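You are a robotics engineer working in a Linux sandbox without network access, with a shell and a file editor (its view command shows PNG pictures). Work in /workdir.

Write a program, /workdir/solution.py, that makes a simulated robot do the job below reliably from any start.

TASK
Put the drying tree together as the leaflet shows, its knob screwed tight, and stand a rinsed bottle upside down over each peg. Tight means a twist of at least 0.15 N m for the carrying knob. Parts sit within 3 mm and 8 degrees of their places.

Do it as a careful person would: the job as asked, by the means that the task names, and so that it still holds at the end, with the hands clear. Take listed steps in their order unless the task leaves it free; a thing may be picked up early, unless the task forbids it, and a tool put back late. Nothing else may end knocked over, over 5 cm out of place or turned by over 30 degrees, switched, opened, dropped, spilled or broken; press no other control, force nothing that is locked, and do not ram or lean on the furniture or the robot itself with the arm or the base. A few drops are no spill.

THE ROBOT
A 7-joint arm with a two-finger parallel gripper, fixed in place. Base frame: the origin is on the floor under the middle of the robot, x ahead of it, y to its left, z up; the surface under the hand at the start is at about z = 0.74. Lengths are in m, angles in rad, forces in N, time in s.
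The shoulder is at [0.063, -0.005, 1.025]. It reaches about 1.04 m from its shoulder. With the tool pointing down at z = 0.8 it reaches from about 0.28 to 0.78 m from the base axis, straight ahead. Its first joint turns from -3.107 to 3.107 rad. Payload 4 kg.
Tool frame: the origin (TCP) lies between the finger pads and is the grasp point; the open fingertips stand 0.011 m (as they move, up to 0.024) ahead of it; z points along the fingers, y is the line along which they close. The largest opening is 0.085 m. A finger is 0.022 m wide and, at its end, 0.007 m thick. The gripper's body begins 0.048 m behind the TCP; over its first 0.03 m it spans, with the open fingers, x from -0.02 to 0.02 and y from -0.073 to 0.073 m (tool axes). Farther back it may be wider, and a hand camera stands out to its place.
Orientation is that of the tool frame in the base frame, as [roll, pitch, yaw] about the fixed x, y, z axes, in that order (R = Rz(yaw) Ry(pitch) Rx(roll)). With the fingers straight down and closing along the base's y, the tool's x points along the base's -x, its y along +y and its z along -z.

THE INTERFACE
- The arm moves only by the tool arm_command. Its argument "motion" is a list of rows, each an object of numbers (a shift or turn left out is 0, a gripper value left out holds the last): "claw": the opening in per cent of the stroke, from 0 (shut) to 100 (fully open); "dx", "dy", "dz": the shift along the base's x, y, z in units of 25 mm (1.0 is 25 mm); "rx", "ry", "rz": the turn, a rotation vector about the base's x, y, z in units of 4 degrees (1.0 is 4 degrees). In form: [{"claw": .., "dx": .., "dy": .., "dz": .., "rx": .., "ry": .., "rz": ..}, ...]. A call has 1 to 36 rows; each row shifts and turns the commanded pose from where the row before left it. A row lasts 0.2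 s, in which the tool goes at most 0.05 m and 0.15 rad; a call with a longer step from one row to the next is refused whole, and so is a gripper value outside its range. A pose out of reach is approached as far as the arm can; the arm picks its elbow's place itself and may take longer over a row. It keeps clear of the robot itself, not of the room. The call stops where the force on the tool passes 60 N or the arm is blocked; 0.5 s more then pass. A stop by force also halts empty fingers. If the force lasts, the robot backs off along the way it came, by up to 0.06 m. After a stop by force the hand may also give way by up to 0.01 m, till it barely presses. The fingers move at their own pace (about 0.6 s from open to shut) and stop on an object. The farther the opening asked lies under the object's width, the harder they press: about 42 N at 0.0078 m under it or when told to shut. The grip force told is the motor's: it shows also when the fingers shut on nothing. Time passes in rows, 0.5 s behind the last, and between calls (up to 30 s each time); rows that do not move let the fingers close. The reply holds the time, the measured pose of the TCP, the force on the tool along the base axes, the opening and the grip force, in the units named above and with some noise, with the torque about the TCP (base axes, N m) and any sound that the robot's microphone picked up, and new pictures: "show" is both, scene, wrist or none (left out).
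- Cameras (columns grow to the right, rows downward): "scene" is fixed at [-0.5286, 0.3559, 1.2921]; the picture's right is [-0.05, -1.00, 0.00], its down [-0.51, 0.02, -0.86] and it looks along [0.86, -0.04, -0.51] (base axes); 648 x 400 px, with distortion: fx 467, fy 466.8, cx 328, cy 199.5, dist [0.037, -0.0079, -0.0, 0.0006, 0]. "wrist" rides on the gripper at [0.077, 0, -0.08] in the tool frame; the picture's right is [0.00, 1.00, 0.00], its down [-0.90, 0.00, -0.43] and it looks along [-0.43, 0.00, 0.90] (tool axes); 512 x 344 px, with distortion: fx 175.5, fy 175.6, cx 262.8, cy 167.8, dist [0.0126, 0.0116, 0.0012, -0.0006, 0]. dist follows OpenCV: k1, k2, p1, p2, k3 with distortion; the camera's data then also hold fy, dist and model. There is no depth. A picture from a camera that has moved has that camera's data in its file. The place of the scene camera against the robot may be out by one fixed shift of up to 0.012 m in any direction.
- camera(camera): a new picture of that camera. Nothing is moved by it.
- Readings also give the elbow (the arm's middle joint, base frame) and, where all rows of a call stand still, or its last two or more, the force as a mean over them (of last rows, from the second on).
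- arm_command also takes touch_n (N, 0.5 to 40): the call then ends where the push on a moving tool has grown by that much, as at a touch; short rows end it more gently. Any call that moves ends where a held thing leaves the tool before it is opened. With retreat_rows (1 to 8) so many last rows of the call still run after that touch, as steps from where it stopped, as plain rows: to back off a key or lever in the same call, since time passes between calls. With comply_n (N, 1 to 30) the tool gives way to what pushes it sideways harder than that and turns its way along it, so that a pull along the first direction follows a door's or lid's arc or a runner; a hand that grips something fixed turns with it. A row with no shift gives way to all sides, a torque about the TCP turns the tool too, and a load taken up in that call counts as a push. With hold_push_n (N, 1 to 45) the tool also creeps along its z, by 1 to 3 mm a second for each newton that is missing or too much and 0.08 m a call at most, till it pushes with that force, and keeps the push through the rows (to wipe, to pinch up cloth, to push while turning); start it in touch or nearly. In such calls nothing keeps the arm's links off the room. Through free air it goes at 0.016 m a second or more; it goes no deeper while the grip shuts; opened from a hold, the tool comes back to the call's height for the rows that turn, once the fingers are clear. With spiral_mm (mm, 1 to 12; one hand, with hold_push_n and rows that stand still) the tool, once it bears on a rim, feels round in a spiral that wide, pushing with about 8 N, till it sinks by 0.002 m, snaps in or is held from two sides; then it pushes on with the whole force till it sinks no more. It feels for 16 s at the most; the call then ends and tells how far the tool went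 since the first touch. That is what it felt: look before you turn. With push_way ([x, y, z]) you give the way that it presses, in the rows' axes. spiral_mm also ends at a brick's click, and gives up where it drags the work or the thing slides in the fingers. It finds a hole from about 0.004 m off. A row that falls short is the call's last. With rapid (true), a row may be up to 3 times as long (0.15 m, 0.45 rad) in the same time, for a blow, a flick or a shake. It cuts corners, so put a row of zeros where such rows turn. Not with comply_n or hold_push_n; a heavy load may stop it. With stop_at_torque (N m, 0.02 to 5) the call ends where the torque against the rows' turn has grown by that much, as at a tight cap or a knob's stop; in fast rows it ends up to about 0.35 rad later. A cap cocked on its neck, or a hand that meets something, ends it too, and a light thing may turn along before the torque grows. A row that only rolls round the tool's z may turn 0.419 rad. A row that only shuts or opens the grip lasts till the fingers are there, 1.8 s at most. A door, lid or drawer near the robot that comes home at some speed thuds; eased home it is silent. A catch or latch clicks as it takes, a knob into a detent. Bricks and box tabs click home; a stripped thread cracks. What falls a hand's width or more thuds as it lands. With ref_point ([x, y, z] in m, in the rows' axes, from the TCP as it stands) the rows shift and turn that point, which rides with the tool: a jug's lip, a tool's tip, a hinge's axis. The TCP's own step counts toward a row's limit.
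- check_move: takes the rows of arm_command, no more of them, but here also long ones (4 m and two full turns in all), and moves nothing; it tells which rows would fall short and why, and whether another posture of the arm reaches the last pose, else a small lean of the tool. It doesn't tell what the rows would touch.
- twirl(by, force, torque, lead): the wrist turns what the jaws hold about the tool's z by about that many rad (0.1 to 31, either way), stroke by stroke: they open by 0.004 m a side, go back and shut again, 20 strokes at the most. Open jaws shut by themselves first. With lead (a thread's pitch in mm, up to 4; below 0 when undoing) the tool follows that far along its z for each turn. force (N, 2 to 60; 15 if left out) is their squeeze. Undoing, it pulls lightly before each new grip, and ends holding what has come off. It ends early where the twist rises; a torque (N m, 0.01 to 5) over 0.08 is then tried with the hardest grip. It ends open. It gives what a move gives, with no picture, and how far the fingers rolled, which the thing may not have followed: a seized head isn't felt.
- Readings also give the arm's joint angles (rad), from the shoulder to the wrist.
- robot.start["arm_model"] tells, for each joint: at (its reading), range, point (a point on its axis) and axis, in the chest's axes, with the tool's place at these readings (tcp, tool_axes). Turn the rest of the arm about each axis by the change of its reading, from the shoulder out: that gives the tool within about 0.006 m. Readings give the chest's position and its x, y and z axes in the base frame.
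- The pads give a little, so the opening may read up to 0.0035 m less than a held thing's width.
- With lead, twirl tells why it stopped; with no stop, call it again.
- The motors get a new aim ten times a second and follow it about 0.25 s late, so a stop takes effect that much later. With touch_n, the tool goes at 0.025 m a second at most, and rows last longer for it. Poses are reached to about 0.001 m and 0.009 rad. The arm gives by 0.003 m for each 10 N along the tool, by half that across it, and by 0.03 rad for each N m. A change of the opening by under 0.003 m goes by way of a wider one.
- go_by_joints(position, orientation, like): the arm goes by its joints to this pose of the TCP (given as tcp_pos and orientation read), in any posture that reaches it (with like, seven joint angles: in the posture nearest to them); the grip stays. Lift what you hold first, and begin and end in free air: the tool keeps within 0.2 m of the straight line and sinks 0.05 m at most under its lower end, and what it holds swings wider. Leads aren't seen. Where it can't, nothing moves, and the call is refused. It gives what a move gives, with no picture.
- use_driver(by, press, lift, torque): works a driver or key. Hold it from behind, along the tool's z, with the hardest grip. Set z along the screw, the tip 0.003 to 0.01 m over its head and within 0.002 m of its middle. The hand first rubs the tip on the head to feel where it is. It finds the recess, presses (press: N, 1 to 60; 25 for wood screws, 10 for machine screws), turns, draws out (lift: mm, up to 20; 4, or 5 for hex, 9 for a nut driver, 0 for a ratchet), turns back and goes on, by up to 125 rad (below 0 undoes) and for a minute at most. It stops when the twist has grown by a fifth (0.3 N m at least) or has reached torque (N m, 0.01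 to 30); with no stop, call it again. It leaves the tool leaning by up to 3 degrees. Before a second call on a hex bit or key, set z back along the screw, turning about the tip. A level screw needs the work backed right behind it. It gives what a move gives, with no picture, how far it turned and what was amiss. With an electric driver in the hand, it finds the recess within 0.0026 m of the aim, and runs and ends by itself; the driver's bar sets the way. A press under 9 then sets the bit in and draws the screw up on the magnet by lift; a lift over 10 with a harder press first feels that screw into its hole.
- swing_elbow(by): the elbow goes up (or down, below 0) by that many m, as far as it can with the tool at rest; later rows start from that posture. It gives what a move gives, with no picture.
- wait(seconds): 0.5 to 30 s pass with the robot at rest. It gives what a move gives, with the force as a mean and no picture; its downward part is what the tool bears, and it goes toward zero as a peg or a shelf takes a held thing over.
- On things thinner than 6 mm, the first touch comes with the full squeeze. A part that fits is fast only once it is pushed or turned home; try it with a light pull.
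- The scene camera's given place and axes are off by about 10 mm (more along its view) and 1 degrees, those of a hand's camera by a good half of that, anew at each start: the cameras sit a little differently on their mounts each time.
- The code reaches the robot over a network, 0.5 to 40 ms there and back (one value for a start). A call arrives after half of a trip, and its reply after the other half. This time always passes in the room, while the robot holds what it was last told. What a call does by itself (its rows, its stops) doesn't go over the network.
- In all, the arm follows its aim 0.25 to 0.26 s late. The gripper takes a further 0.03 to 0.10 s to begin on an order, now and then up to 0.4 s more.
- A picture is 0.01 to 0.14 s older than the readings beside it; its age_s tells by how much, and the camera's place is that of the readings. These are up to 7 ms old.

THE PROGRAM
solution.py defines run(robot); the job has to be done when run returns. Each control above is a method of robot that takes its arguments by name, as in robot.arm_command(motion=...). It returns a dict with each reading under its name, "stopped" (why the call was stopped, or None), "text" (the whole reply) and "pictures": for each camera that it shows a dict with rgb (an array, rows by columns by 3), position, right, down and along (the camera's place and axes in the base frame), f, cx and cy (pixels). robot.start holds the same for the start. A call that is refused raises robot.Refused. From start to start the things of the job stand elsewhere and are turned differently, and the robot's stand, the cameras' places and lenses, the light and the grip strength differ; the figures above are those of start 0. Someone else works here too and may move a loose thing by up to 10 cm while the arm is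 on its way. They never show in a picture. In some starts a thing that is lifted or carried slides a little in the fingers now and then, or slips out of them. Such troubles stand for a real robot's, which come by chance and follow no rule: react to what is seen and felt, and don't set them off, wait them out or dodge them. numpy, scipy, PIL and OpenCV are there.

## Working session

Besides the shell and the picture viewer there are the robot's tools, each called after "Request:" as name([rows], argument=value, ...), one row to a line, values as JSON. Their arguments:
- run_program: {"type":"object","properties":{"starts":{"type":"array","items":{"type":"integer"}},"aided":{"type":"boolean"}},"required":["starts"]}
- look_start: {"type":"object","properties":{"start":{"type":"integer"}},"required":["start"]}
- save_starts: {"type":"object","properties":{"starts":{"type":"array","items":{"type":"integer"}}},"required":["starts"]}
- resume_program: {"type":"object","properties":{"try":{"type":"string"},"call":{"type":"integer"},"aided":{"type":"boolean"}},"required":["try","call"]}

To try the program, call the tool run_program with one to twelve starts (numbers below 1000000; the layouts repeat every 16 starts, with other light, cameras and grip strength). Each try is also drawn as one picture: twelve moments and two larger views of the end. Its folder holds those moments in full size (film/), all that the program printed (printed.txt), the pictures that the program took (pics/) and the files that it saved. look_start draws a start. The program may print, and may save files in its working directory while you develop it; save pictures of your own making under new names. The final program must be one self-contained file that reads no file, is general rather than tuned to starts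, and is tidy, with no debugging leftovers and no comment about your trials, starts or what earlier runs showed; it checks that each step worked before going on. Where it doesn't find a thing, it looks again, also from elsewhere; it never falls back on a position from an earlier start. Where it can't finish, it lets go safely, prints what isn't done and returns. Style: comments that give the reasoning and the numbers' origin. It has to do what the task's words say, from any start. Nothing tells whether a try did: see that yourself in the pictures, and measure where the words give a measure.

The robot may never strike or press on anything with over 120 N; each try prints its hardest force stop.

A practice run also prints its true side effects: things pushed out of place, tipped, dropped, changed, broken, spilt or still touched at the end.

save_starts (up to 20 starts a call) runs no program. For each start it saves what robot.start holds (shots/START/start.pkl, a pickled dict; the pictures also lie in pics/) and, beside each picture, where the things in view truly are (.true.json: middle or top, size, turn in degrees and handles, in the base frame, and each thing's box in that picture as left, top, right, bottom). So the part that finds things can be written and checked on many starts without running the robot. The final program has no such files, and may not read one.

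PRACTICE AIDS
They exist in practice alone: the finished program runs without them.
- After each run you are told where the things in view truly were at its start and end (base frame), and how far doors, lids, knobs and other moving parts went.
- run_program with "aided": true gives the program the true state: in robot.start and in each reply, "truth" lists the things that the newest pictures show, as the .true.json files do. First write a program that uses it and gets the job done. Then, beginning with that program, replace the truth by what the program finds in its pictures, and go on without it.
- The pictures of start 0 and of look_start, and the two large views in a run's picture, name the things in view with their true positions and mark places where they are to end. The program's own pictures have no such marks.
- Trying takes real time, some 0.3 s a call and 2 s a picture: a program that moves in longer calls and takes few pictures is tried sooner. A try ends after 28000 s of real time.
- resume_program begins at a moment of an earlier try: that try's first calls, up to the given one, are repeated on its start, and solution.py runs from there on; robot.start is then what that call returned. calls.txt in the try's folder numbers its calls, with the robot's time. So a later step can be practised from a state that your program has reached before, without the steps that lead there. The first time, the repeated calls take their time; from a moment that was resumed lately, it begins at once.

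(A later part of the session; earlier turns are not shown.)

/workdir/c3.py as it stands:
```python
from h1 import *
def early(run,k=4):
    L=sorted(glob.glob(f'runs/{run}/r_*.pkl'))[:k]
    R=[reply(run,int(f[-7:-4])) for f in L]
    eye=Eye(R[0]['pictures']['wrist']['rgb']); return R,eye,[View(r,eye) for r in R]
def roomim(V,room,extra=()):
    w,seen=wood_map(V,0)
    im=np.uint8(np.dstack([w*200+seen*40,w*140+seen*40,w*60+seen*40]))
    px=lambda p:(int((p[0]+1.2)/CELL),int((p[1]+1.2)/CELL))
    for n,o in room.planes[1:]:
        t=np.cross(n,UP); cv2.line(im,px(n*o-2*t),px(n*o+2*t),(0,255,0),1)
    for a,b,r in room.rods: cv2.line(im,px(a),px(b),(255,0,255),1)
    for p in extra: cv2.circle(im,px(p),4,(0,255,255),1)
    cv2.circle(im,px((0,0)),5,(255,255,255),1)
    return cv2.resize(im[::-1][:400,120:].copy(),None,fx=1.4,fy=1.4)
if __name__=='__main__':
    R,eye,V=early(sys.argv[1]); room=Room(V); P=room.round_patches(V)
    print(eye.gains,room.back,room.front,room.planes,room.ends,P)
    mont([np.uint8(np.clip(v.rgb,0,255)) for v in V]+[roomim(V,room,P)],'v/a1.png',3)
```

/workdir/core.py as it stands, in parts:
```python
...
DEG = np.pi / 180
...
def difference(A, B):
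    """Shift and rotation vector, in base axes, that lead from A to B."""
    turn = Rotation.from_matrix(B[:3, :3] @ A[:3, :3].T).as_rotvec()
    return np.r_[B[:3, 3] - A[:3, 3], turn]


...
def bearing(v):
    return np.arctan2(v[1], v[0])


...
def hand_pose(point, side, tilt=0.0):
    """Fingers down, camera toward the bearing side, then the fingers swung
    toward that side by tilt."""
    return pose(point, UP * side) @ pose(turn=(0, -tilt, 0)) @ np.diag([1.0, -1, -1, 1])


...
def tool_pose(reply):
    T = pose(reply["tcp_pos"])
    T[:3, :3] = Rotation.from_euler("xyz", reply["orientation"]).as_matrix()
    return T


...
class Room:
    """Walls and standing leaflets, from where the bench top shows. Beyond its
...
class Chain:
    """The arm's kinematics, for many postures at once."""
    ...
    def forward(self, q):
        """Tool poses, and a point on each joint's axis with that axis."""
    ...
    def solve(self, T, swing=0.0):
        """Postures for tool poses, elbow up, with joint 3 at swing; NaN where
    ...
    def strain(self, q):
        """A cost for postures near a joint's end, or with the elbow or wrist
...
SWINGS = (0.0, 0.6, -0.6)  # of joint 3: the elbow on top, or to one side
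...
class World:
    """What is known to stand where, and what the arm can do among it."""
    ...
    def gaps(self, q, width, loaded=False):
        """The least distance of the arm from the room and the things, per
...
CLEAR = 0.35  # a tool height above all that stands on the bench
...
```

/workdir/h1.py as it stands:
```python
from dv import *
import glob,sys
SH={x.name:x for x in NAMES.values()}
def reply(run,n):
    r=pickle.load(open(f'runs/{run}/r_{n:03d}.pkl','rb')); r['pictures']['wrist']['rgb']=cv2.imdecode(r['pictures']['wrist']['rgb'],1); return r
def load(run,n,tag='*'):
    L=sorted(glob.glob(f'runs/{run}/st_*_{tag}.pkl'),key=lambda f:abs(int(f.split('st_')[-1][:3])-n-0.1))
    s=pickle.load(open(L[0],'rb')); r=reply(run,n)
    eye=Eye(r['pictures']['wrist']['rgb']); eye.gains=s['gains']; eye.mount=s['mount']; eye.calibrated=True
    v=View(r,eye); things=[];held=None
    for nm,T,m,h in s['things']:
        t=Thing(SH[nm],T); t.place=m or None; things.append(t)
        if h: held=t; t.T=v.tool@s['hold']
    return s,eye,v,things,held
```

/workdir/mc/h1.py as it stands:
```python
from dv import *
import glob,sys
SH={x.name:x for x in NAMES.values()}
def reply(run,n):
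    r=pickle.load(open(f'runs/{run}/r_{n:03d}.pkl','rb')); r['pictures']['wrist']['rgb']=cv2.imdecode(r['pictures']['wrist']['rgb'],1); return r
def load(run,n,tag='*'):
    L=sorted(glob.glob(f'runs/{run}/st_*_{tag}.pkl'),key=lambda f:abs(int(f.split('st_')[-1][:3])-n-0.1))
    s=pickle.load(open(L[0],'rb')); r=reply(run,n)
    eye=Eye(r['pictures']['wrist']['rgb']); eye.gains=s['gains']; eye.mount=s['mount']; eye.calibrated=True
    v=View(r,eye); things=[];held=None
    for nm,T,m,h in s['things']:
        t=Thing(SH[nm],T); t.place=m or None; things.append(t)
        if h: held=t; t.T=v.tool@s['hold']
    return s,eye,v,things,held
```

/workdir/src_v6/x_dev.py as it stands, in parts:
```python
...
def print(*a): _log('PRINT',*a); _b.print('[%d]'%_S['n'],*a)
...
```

View /workdir/v/a1.png

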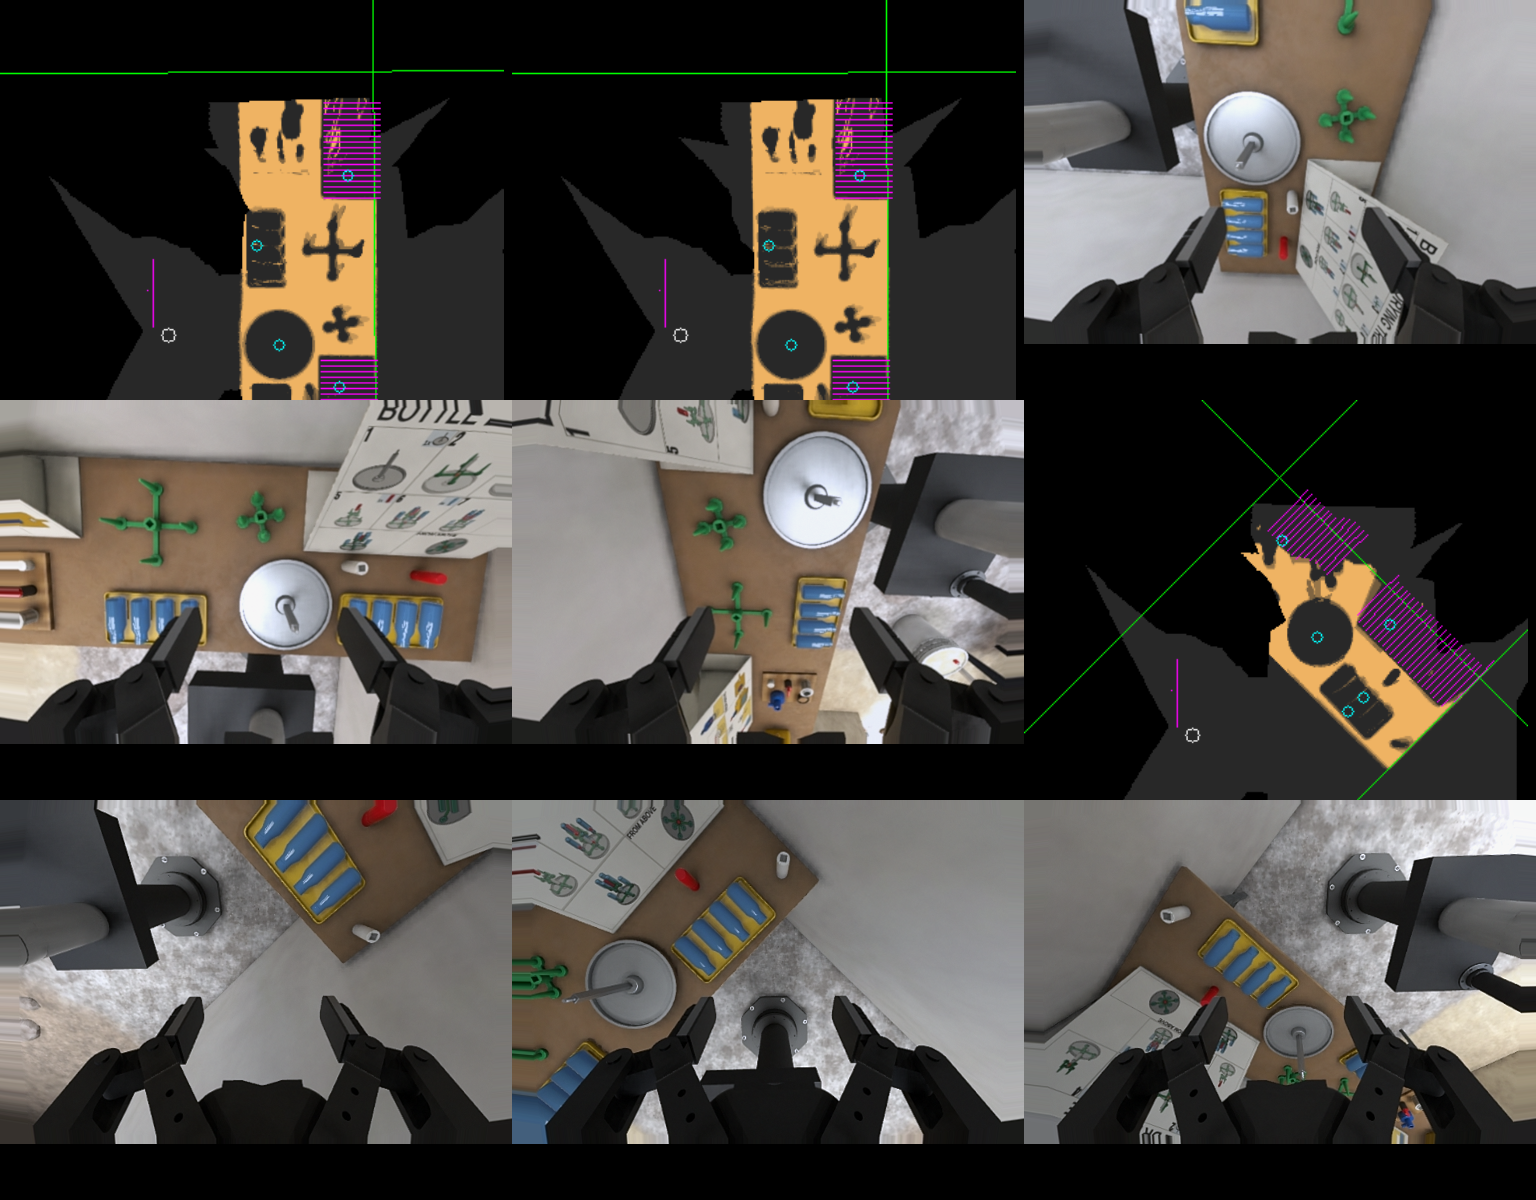

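```bash
cd /workdir; python3 - <<'E'
from c3 import *
for run,k in (('029_start500109',4),('029_start500109',5),('029_start500055',4)):
    R,eye,V=early(run,k); s=pickle.load(open('shots/%s/start.pkl'%run[9:],'rb'))
    w=World(Chain(s)); room=w.room=Room(V); q0=np.array(R[-1]['joint angles']); ch=w.chain
    print(run,'gap',w.gaps(q0[None],.085,True),'at',ch.at,ch.low,ch.high,'fk err',difference(ch.forward(q0[None])[0][0],tool_pose(R[-1]))*1e3)
    for fe in (0.55,0.25):
        spot=room.spot(room.ends[1]-fe,0.19,CLEAR); T=hand_pose(spot,bearing(room.back),15*DEG)
        for sw in SWINGS:
            q=ch.solve(T[None],sw); print(' ',fe,sw,q[0],ch.strain(q),w.gaps(np.nan_to_num(q),.085)*1e3, (w.gaps(np.linspace(q0,np.nan_to_num(q[0]),12),.085,True)*1e3).round())
E
```

```text
029_start500109 gap [0.13] at [ 2.27 -0.75  1.41  1.57  0.74  1.68  2.33] [-3.05 -2.2  -3.05  0.03 -3.05 -2.04 -3.05] [3.05 2.2  3.05 2.53 3.05 2.04 3.05] fk err [ 0.28 -0.71  0.17 -0.06  0.04 -2.21]
  0.55 0.0 [-0.01 -0.02  0.    1.77 -0.    1.13  0.01] [0.] [-0.59] [125. 116. 105.  93.  79.  63.  47.  30.  16.   5.  -1.  -1.]
  0.55 0.6 [ 0.62 -0.05  0.6   1.79  0.03  1.13 -0.02] [0.18] [6.28] [125. 116. 107.  96.  85.  72.  60.  46.  33.  22.  12.   6.]
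  0.55 -0.6 [-0.62 -0.01 -0.6   1.76 -0.01  1.13  0.02] [0.18] [-3.33] [125. 116. 104.  90.  72.  53.  32.  13.  -2.  -9.  -9.  -3.]
  0.25 0.0 [-0.79  0.27  0.    1.43 -0.19  1.26  0.83] [0.] [108.08] [125. 105.  83.  59.  34.  15.   8.  17.  36.  59.  84. 108.]
  0.25 0.6 [-0.35  0.29  0.6   1.45 -0.39  1.31  1.  ] [0.18] [114.82] [125. 104.  82.  58.  35.  16.   9.  17.  37.  61.  88. 115.]
  0.25 -0.6 [-1.21  0.33 -0.6   1.41  0.03  1.24  0.65] [0.18] [127.82] [125. 103.  79.  51.  25.   9.  11.  28.  53.  79. 105. 128.]
029_start500109 gap [0.04] at [ 2.27 -0.75  1.41  1.57  0.74  1.68  2.33] [-3.05 -2.2  -3.05  0.03 -3.05 -2.04 -3.05] [3.05 2.2  3.05 2.53 3.05 2.04 3.05] fk err [ 0.17 -0.19 -0.08  0.8   0.37 -2.61]
  0.55 0.0 [-0.   -0.02  0.    1.77 -0.    1.13  0.01] [0.] [0.5] [39. 31. 23. 17. 11.  5.  2. -1. -3. -3. -2.  1.]
  0.55 0.6 [ 0.62 -0.04  0.6   1.78  0.03  1.13 -0.02] [0.18] [5.97] [39. 35. 30. 26. 22. 19. 16. 13. 10.  8.  7.  6.]
  0.55 -0.6 [-0.61 -0.   -0.6   1.75 -0.01  1.13  0.02] [0.18] [-1.13] [ 39.  27.  17.   7.  -1.  -7. -11. -12. -12.  -9.  -6.  -1.]
  0.25 0.0 [-0.78  0.28  0.    1.43 -0.19  1.26  0.83] [0.] [109.2] [ 39.  21.   8.   1.   1.   9.  22.  37.  54.  72.  91. 109.]
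  0.25 0.6 [-0.35  0.3   0.6   1.44 -0.39  1.31  1.  ] [0.18] [115.99] [ 39.  23.  11.   4.   4.  12.  24.  40.  57.  76.  96. 116.]
  0.25 -0.6 [-1.2   0.33 -0.6   1.41  0.03  1.24  0.64] [0.18] [129.12] [ 39.  18.   4.  -2.   3.  15.  32.  51.  71.  91. 110. 129.]
029_start500055 gap [0.13] at [ 2.19 -0.77  1.44  1.67  0.76  1.59  2.36] [-3.05 -2.2  -3.05  0.03 -3.05 -2.04 -3.05] [3.05 2.2  3.05 2.53 3.05 2.04 3.05] fk err [ 0.79 -0.42  0.14  0.18 -1.9  -0.55]
  0.55 0.0 [ 0.8   0.37  0.    1.28  0.    1.22 -0.02] [0.] [96.34] [126. 101.  75.  49.  25.   6.  -2.   5.  19.  39.  65.  96.]
  0.55 0.6 [ 1.18  0.4   0.6   1.3  -0.27  1.25  0.19] [0.18] [66.52] [126. 100.  73.  47.  22.   2.  -5.  -2.   6.  21.  41.  67.]
  0.55 -0.6 [ 0.44  0.44 -0.6   1.27  0.3   1.25 -0.23] [0.18] [130.62] [126.  99.  70.  43.  17.   1.   4.  18.  41.  72. 107. 131.]
  0.25 0.0 [ 0.23  0.6   0.    0.92 -0.14  1.4   0.57] [0.] [136.48] [126.  93.  59.  27.   3.   3.  20.  48.  86. 127. 132. 136.]
  0.25 0.6 [ 0.49  0.63  0.6   0.94 -0.52  1.47  0.77] [0.18] [131.76] [126.  92.  57.  25.   1.   1.  15.  40.  76. 120. 127. 132.]
  0.25 -0.6 [-0.03  0.66 -0.6   0.91  0.26  1.41  0.35] [0.18] [141.79] [126.  91.  55.  21.   0.   8.  32.  68. 114. 131. 136. 142.]
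```

```bash
cd /workdir && ls && wc -l src/*.py && cat build.py && cat ed.py
```

```text
P.pkl
bf.py
br.py
build.py
c1.py
c2.py
c3.py
c4.py
c5.py
c6.py
casts.npy
core.py
core_mc.py
dv.py
e1.py
e2.py
ed.py
g.py
h1.py
h10.py
h11.py
h12.py
h13.py
h14.py
h2.py
h3.py
h4.py
h5.py
h6.py
h7.py
h8.py
h9.py
ident.py
iktest.py
lg.py
lint.py
log.txt
m.py
mc
mont.py
o0.txt
o1.txt
pics
rooms.pkl
runs
shots
sl.py
solution.py
src
src_v1
src_v2
src_v3
src_v4
src_v5
src_v6
start0
startposes.npy
t1.py
t10.py
t11.py
t12.py
t13.py
t14.py
t15.py
t16.py
t17.py
t18.py
t19.py
t2.py
t20.py
t21.py
t22.py
t23.py
t24.py
t25.py
t3.py
t4.py
t5.py
t6.py
t7.py
t8.py
t9.py
v
xlib.py
   111 src/10_base.py
   202 src/20_shapes.py
   339 src/30_eye.py
   102 src/40_room.py
   115 src/50_arm.py
   226 src/60_plan.py
   345 src/70_scout.py
   578 src/80_job.py
    28 src/x1.py
    65 src/x_dev.py
    21 src/x_drop1.py
    45 src/x_fault.py
    79 src/x_tmp.py
  2256 total
import glob,sys
s=''.join(open(f).read() for f in sorted(glob.glob('/workdir/src/[0-8]*.py')))
s=s.rstrip('\n')+'\n'
open('/workdir/core.py','w').write(s)
if len(sys.argv)>1:
    open('/workdir/solution.py','w').write(s+(open('/workdir/src/'+sys.argv[1]).read() if sys.argv[1]!='final' else ''))
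def sub(f,a,b):
    s=open(f).read(); assert s.count(a)==1,(f,a,s.count(a)); open(f,'w').write(s.replace(a,b))
def between(f,a,b,new):
    s=open(f).read(); i=s.index(a); j=s.index(b,i); open(f,'w').write(s[:i]+new+s[j:])
B,H,E,R,A,P,S,J,X=['src/'+n+'.py' for n in ('10_base','20_shapes','30_eye','40_room','50_arm','60_plan','70_scout','80_job','x_dev')]
```

```bash
cd /workdir && cat src/10_base.py src/50_arm.py
```

```text
"""Put the bottle drying tree together and stand a bottle over each peg.

The order is the leaflet's: large star, sleeve, small star, knob (screwed
tight), four lower bottles, four upper bottles.

The hand camera finds the bench, the dish and the parts, and is calibrated on
the dish. For each part a grip is chosen with which the arm can both take it
and put it in place. The part is measured again just before it is gripped, in
the fingers, and once it is let go of; it goes down its post or peg by touch.
A step that fails is tried anew from what the pictures then show.
"""
import itertools
from collections import namedtuple
from contextlib import contextmanager, suppress
from functools import lru_cache

import cv2
import numpy as np
from scipy.ndimage import gaussian_filter1d, grey_closing, label
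from scipy.sparse.csgraph import dijkstra
from scipy.spatial.transform import Rotation

# Lengths are in m and angles in rad. A pose is a 4 x 4 matrix.
DEG = np.pi / 180
UP = np.array([0.0, 0.0, 1.0])
TABLE = 0.74  # height of the bench top, from the task


class Trouble(Exception):
    """A step did not work. The caller tries it anew or gives up."""


class Refusal(Trouble):
    """A move was not made, since no way for it was found."""


class Knock(Trouble):
    """The arm has met something where the way had seemed free."""


# --------------------------------------------------------------------------
# Poses
# --------------------------------------------------------------------------

def pose(shift=(0, 0, 0), turn=(0, 0, 0)):
    """The pose with this origin and this rotation vector."""
    T = np.eye(4)
    T[:3, :3] = cv2.Rodrigues(np.asarray(turn, float))[0]
    T[:3, 3] = shift
    return T


def yawed(angle):
    return pose(turn=UP * angle)


def shifted(T, by):
    """T (one pose or many) shifted along the base's axes."""
    T = np.array(T)
    T[..., :3, 3] += by
    return T


def apply(T, points):
    return points @ T[:3, :3].T + T[:3, 3]


def inverse(T):
    return np.linalg.inv(T)


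def difference(A, B):
    """Shift and rotation vector, in base axes, that lead from A to B."""
    turn = Rotation.from_matrix(B[:3, :3] @ A[:3, :3].T).as_rotvec()
    return np.r_[B[:3, 3] - A[:3, 3], turn]


def nudged(T, step):
    """T shifted and turned about its own origin: undoes difference()."""
    N = shifted(T, step[:3])
    N[:3, :3] = pose(turn=step[3:])[:3, :3] @ T[:3, :3]
    return N


def norm(v):
    return np.linalg.norm(v, axis=-1)


def heading(angle):
    return np.array([np.cos(angle), np.sin(angle), 0.0])


def bearing(v):
    return np.arctan2(v[1], v[0])


def lean(T):
    """Angle between a part's axis and the vertical."""
    return np.arccos(np.clip(T[2, 2], -1, 1))


def upright(T):
    """T with its axis set vertical, by the least turn."""
    return nudged(T, np.r_[0, 0, 0, np.cross(T[:3, 2], UP) / np.sinc(lean(T) / np.pi)])


def hand_pose(point, side, tilt=0.0):
    """Fingers down, camera toward the bearing side, then the fingers swung
    toward that side by tilt."""
    return pose(point, UP * side) @ pose(turn=(0, -tilt, 0)) @ np.diag([1.0, -1, -1, 1])


# --------------------------------------------------------------------------
# The arm
# --------------------------------------------------------------------------

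class Chain:
    """The arm's kinematics, for many postures at once."""

    def __init__(self, start):
        model = start["arm_model"]
        chest = pose(start["chest position"])
        chest[:3, :3] = np.transpose(start["chest axes"])
        tool = pose(model["tcp"])
        tool[:3, :3] = np.transpose(model["tool_axes"])
        self.tool, self.points = chest @ tool, apply(chest, np.array(model["point"]))
        self.axes = np.array(model["axis"]) @ chest[:3, :3].T
        self.at, (self.low, self.high) = np.array(model["at"]), np.transpose(model["range"])
        self.shoulder, elbow, wrist = self.points[[1, 3, 5]]
        self.upper, self.fore = norm(elbow - self.shoulder), norm(wrist - elbow)
        self.hand = norm(self.tool[:3, 3] - wrist)

    def forward(self, q):
        """Tool poses, and a point on each joint's axis with that axis."""
        T, points, axes = np.tile(np.eye(4), (len(q), 1, 1)), [], []
        for point, axis, angles in zip(self.points, self.axes, (q - self.at).T):
            points.append(T[:, :3, :3] @ point + T[:, :3, 3])
            axes.append(T[:, :3, :3] @ axis)
            turn = np.tile(np.eye(4), (len(q), 1, 1))
            turn[:, :3, :3] = Rotation.from_rotvec(angles[:, None] * axis).as_matrix()
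            turn[:, :3, 3] = point - turn[:, :3, :3] @ point
            T = T @ turn
        return T @ self.tool, np.stack(points, 1), np.stack(axes, 1)

    def solve(self, T, swing=0.0):
        """Postures for tool poses, elbow up, with joint 3 at swing; NaN where
        there is none. Solved for straight links, then corrected for the few
        millimetres by which the real ones are set off."""
        x, y, z = (T[:, :3, 3] - self.hand * T[:, :3, 2] - self.shoulder).T
        bend = (x * x + y * y + z * z - self.upper ** 2 - self.fore ** 2)
        q4 = np.arccos(np.clip(bend / (2 * self.upper * self.fore), -0.95, 0.98))
        out, up = self.fore * np.sin(q4), self.upper + self.fore * np.cos(q4)
        ahead, aside = out * np.cos(swing), -out * np.sin(swing)
        q2 = np.arccos(np.clip(z / np.hypot(ahead, up), -1, 1)) - np.arctan2(ahead, up)
        q1 = np.arctan2(y, x) - np.arctan2(aside, ahead * np.cos(q2) + up * np.sin(q2))
        forearm = (Rotation.from_euler("ZY", np.c_[q1, q2]) *
                   Rotation.from_euler("ZY", np.c_[q4 * 0 - swing, q4]))
        W = forearm.inv().as_matrix() @ T[:, :3, :3] * (-1, -1, 1)
        q = np.c_[q1, q2, q4 * 0 + swing, q4, -np.arctan2(W[:, 1, 2], W[:, 0, 2]),
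                  np.arccos(np.clip(W[:, 2, 2], -1, 1)), -np.arctan2(W[:, 2, 1], -W[:, 2, 0])]
        for _ in range(3):
            tool, points, axes = self.forward(q)
            turn = Rotation.from_matrix(T[:, :3, :3] @ tool[:, :3, :3].transpose(0, 2, 1))
            miss = np.c_[T[:, :3, 3] - tool[:, :3, 3], turn.as_rotvec()]
            J = np.concatenate([np.cross(axes, tool[:, None, :3, 3] - points), axes], 2)
            J[:, 2] = 0
            q = q + np.linalg.solve(J @ J.transpose(0, 2, 1) + 1e-4 * np.eye(7),
                                    J @ miss[..., None])[..., 0]
        q[norm(miss) > 0.003] = np.nan
        return q

    def strain(self, q):
        """A cost for postures near a joint's end, or with the elbow or wrist
        nearly straight. Infinite where too little is left for straight moves,
        in which the arm picks its own way."""
        spare = np.c_[np.minimum(q - self.low, self.high - q), q[:, 3] - 0.3, q[:, 5] - 0.2]
        cost = np.sum(np.clip(1 - spare / 0.45, 0, 1) ** 2, 1) + 0.5 * q[:, 2] ** 2
        return np.where(spare.min(1) > 0.1, cost, np.inf)


class Arm:
    """The robot's calls, in metres, with the last readings."""

    def __init__(self, robot):
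        self.robot = robot
        self.note(robot.start)

    def note(self, reply):
        self.reply, self.T = reply, tool_pose(reply)
        self.q, self.width = np.array(reply["joint angles"]), reply["gripper_width"]
        return reply

    def call(self, name, **arguments):
        try:
            return self.note(getattr(self.robot, name)(**arguments))
        except self.robot.Refused as refusal:
            raise Refusal(f"{name} was refused: {refusal}") from None

    def rows(self, T, step):
        """Equal rows from the measured pose to T."""
        move = difference(self.T, T)
        count = int(min(36, max(norm(move[:3]) / step, norm(move[3:]) / 0.1) + 1))
        units = move / count / np.repeat([0.025, 4 * DEG], 3)
        return [dict(zip(("dx", "dy", "dz", "rx", "ry", "rz"), map(float, units)))] * count

    def line(self, T, step=0.02, **options):
        """Go straight to T. Tells whether the move ran to its end."""
        return not self.call("arm_command", motion=self.rows(T, step), **options)["stopped"]

    def can_reach(self, T):
        return not self.robot.check_move(motion=self.rows(T, 0.04)).get("would fall short")

    def by_joints(self, T, q):
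        angles = Rotation.from_matrix(T[:3, :3]).as_euler("xyz")
        reply = self.call("go_by_joints", position=T[:3, 3].tolist(),
                          orientation=angles.tolist(), like=q.tolist())
        if reply["stopped"]:
            kind = Trouble if "held thing" in reply["stopped"] else Knock
            raise kind(f"stopped on the way: {reply['stopped']}")

    def claw(self, width):
        self.call("arm_command", motion=[{"claw": float(100 * np.clip(width / STROKE, 0, 1))}])

    def picture(self):
        """A picture after a row at rest, since it is older than its readings."""
        return self.call("arm_command", motion=[{"dx": 0.0}], show="wrist")
```

```bash
cd /workdir && cat src/60_plan.py
```

```text
# --------------------------------------------------------------------------
# Planning: which grip, from which side, and by which way
# --------------------------------------------------------------------------

FINGER_GAP = 0.006  # on each side of a part; bottles lie 20 mm apart
HOVER = 0.08  # over a grip on the bench, so the fingers clear any loose part
HEADROOM = 0.035  # over a post or peg, for a part that has slid in the fingers
SWINGS = (0.0, 0.6, -0.6)  # of joint 3: the elbow on top, or to one side
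# Joint changes that take the hand out of a tight place: up (shoulder back),
# in (elbow folded) or sideways.
RISE = np.array([0, -1, 0, 0, 0, 1, 0])
FOLD = np.array([0, -1, 0, 1, 0, 0, 0])
SWEEP = np.array([1, 0, 0, 0, 0, 0, 0])
ESCAPES = np.array([0.1 * RISE, 0.2 * RISE, 0.35 * RISE, 0.15 * RISE + 0.25 * FOLD,
                    0.15 * RISE + 0.25 * SWEEP, 0.15 * RISE - 0.25 * SWEEP])
LEVER = np.array([0.7, 0.7, 0.4, 0.5, 0.3, 0.3, 0.12])  # m at the hand per rad of each joint


# The tool's pose in a part's axes (or many such poses), the part's width
# there, the room that is left for each finger when it is open, and whether the
# grip only serves to move the part on the bench.
Grip = namedtuple("Grip", "pose width gap makeshift")


def opening(grip):
    return grip.width + 2 * grip.gap


def grip_pose(point, width, side, slant, twist, depth):
    """Slanted from a part's axis toward a side, and twisted about the fingers.
    Coming along the axis, their tips go 12 mm past the point; coming across
    it, a corner of each (they are 22 mm wide) goes depth past the axis."""
    across = 45 * DEG < slant < 135 * DEG
    past = (depth - 0.011 * abs(np.cos(slant))) / np.sin(slant) if across else 0.012
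    return hand_pose(point, side, slant) @ pose(UP * (past - fingertip(width)), UP * twist)


def grips(thing):
    """The grips by which a part can be put into the tree, and their costs."""
    shape = thing.shape
    if thing.lies():
        # The fingers come from above, slanted toward the end that goes down,
        # so that the hand need not lie level to stand the part up.
        down = bearing(-thing.T[2, :3])
        ways = [(down + roll * DEG, slant * DEG, abs(roll) / 40 + (slant - 55) / 60)
                for roll in (0, -15, 15) for slant in (55, 62, 70, 80, 90)]
    else:
        # A knob that is held askew has to be taken anew before it is turned.
        ways = [(side * DEG, slant * DEG, slant / 40 + 0.5 * (slant > 0 and shape is KNOB))
                for side in range(0, 360, 15) for slant in (0, 10, 20, 30)]
    poses, costs = [], []
    for point, (side, slant, cost), twist in itertools.product(shape.grips, ways, (0, np.pi)):
        # 8 mm under a bottle's axis, the tips are still over a tray's 14 mm rim.
        T = grip_pose(point, shape.width, side, slant, twist, 0.008)
        if np.dot(T[:2, 0], point[:2]) <= 0:  # a star's hub is on the camera's side
            poses.append(T)
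            # From behind a bottle the camera sees little of how it sits.
            costs.append(cost + 1.5 * (thing.lies() and T[2, 0] > 0))
    return Grip(np.array(poses), shape.width, FINGER_GAP, False), np.array(costs)


def makeshift_grips(thing):
    """Kinds of grips, with their costs, that only get a fallen part out of a
    tight place. It may have rolled against something, so that no finger fits
    beside it: then a bottle is taken by its neck, and the others end to end."""
    shape, ends = thing.shape, UP * length(thing.shape)
    if shape is BOTTLE:
        kinds = [(np.outer((0.5, 0.7, 0.9), ends), shape.width, 0.004, 0),
                 ([UP * 0.006], NECK, 0.0035, 0)]
    elif shape.paint == "green":
        kinds = [(shape.grips, shape.width, 0.004, 0)]
    else:
        kinds = [(np.outer((0.2, 0.5, 0.8), ends), shape.width, 0.005, 0),
                 ([ends / 2], ends[2], 0.007, 90)]
    for points, width, gap, twist in kinds:
        ways = itertools.product(points, range(0, 360, 15), [90] if twist else range(0, 181, 15),
                                 (twist, twist + 180))
        poses = np.array([grip_pose(point, width, *np.multiply(angles, DEG), 0.005)
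                          for point, *angles in ways])
        slants = np.arccos(np.clip(-(thing.T @ poses)[:, 2, 2], -1, 1)) / DEG
        if slants.min() < 50:
            yield Grip(poses[slants < 50], width, gap, True), slants[slants < 50] / 40


class World:
    """What is known to stand where, and what the arm can do among it."""

    def __init__(self, chain):
        self.chain, self.room, self.things = chain, None, []
        self.held, self.hold = None, None  # a thing, and its pose in tool axes
        self.bumps = []  # cylinders where a finger has met something unknown, such as a rim
        self.unseen = []  # and where the arm has, on its way through what seemed free
        self.doubt = 0.0  # shuffles the costs, so that a plan that failed is not repeated
        self.dice = np.random.default_rng(0)

    def all(self, shape, mounted=None):
        return [thing for thing in self.things
                if thing.shape is shape and mounted in (None, thing.place is not None)]

    def gaps(self, q, width, loaded=False):
        """The least distance of the arm from the room and the things, per
        posture. The fingertips' place is known best: theirs counts threefold."""
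        tool, joints, _ = self.chain.forward(q)
        balls = hand_balls(round(width, 3))
        weights = np.where(balls[:, 2] > -0.035, 1.0 if loaded else 3.0, 1.0)
        if loaded and self.held:
            load = part_balls(self.held.shape)
            balls = np.r_[balls, np.c_[apply(self.hold, load[:, :3]), load[:, 3]]]
        centres = balls[:, :3] @ tool[:, :3, :3].transpose(0, 2, 1) + tool[:, None, :3, 3]
        links = [joints[:, k] + s * (joints[:, k + 2] - joints[:, k])
                 for k in (1, 3) for s in np.arange(0.1, 1.01, 0.15)]
        centres = np.concatenate([centres, np.stack(links, 1)], 1)
        radii = np.r_[balls[:, 3], [0.052] * len(links)]  # the links are 0.09 m thick
        weights = np.r_[weights, np.ones(len(radii) - len(weights))]

        rods = self.room.rods + self.bumps + self.unseen + [
            (*apply(thing.T, np.array([solid.a, solid.b])), solid.r)
            for thing in self.things if thing is not self.held for solid in thing.shape.solids]
        a, b, r = (np.array(column, np.float32) for column in zip(*rods))
        half, middle = norm(b - a) / 2, (a + b) / 2
        axis, points = (b - a) / (2 * half[:, None]), centres.reshape(-1, 3).astype(np.float32)
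        along = points @ axis.T - np.sum(middle * axis, 1)
        squared = np.sum(points ** 2, 1)[:, None] - 2 * points @ middle.T + np.sum(middle ** 2, 1)
        across = np.sqrt(np.maximum(squared - along ** 2, 0))
        away = np.sqrt((np.maximum(across - r, 0) ** 2 +
                        np.maximum(abs(along) - half, 0) ** 2).min(1))
        for normal, offset in self.room.planes:
            away = np.minimum(away, offset - points @ normal)
        return ((away.reshape(len(q), -1) - radii) * weights).min(1)

    def columns(self, poses, rise, swing):
        """For tool poses: postures up the vertical line over each, and a cost."""
        steps = np.linspace(0, rise, 2 + int(rise / 0.03))
        q = np.stack([self.chain.solve(shifted(poses, UP * z), swing) for z in steps], 1)
        cost = self.chain.strain(q.reshape(-1, 7)).reshape(q.shape[:2]).max(1)
        smooth = abs(np.diff(q, axis=1)).max((1, 2)) < 0.5
        return q, np.where(smooth, cost, np.inf) + self.doubt * self.dice.random(len(q))

    def crowding(self, q, width, least=0.007):
        """A cost for coming within 25 mm of anything on the way up through
        these postures; infinite within least. A load counts at the top."""
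        gap = self.gaps(q, width).min()
        if self.held:
            gap = min(gap, self.gaps(q[-1:], width, True)[0])
        return np.inf if gap < least else 2 * max(0.0, 1 - gap / 0.025)

    def choose(self, poses, rise, width, q_now, costs=0.0):
        """The best of these tool poses to come down on from rise above it:
        its number, and the posture at the top."""
        for swing in SWINGS if len(poses) else ():
            q, cost = self.columns(poses, rise, swing)
            cost += costs + 0.1 * np.nan_to_num(abs(q[:, -1] - q_now).max(1))
            best = (np.inf,)
            for i in np.argsort(cost):
                if cost[i] >= best[0]:
                    break
                best = min(best, (cost[i] + self.crowding(q[i], width), i))
            if len(best) > 1:
                return best[1], q[best[1], -1]
        raise Refusal("no free pose within reach")

    def plan(self, thing, grip, costs, hover, seats, rise):
        """The best of these grips with which a thing can also be brought to
        one of the seats, and the posture over it."""
        width = opening(grip)
        # A makeshift grip may all but brush what lies beside the part.
        least = 0.002 if grip.makeshift else 0.007
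        puts = seats[None] @ grip.pose[:, None]
        for swing in SWINGS:
            q_take, take = self.columns(thing.T @ grip.pose, hover, swing)
            for i in np.nonzero(take < np.inf)[0]:
                take[i] += costs[i] + self.crowding(q_take[i], width, least)
            # Pairs of a grip and a seat; fingers that point upward are of no
            # use. Many pairs are all but alike, so a sample of them will do.
            pairs = np.argwhere((take[:, None] < np.inf) & (puts[..., 2, 2] < 0.1))
            which, seat = self.dice.permutation(pairs)[:3000].T
            with suppress(Refusal):
                k, _ = self.choose(puts[which, seat], rise, width, q_take[which, -1], take[which])
                return grip._replace(pose=grip.pose[which[k]]), q_take[which[k], -1]
        raise Refusal(f"no way to grip the {thing.shape.name}")

    def escapes(self, q):
        """Postures near q that may lead out of a tight place; straight up, too."""
        T = self.chain.forward(q[None])[0][0]
        raised = self.chain.solve(np.array([shifted(T, UP * z) for z in (0.06, 0.13)]), q[2])
        return [near for near in (*raised, *(q + ESCAPES)) if abs(near - q).max() < 0.8]

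    def route(self, start, goal, width):
        """Postures to pass through, straight in the joints from each to the
        next. Where the escapes give no way, random detours are added."""
        least = min(0.01, self.gaps(np.array([start, goal]), width, True).min() - 0.002)
        near = np.array(self.escapes(start) + self.escapes(goal))
        detours = (start + goal) / 2 + 0.3 * RISE + self.dice.normal(0, 0.4, (30, 7))
        for vias in (near, np.r_[near, detours]):
            vias = np.clip(vias, self.chain.low + 0.1, self.chain.high - 0.1)
            postures = np.r_[[start, goal], vias[self.gaps(vias, width, True) > least]]
            way = self.shortest(postures, width, least)
            if way:
                return postures[way]
        raise Refusal("no free way for the arm")

    def shortest(self, postures, width, least):
        """The shortest way from posture 0 to posture 1 that keeps 40 mm clear,
        as far as any does. A leg is checked, in steps of 20 mm at the hand,
        only once it lies on the best way so far."""
        cost = 0.15 + abs(postures[:, None] - postures).max(2)
        cost += self.doubt * self.dice.random(cost.shape)
        checked = set()
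        while True:
            total, before = dijkstra(cost, indices=0, return_predecessors=True)
            if total[1] == np.inf:
                return None
            way = [1]
            while way[0] != 0:
                way.insert(0, before[way[0]])
            legs = set(itertools.pairwise(way)) - checked
            if not legs:
                return way
            checked |= legs
            for i, k in legs:
                a, b = postures[i], postures[k]
                steps = np.linspace(a, b, 2 + int(norm((b - a) * LEVER) / 0.02))
                gaps = self.gaps(steps, width, True)
                crowding = np.sum(np.maximum(1 - gaps / 0.04, 0) ** 2)
                cost[i, k] += crowding if gaps.min() > least else np.inf
```

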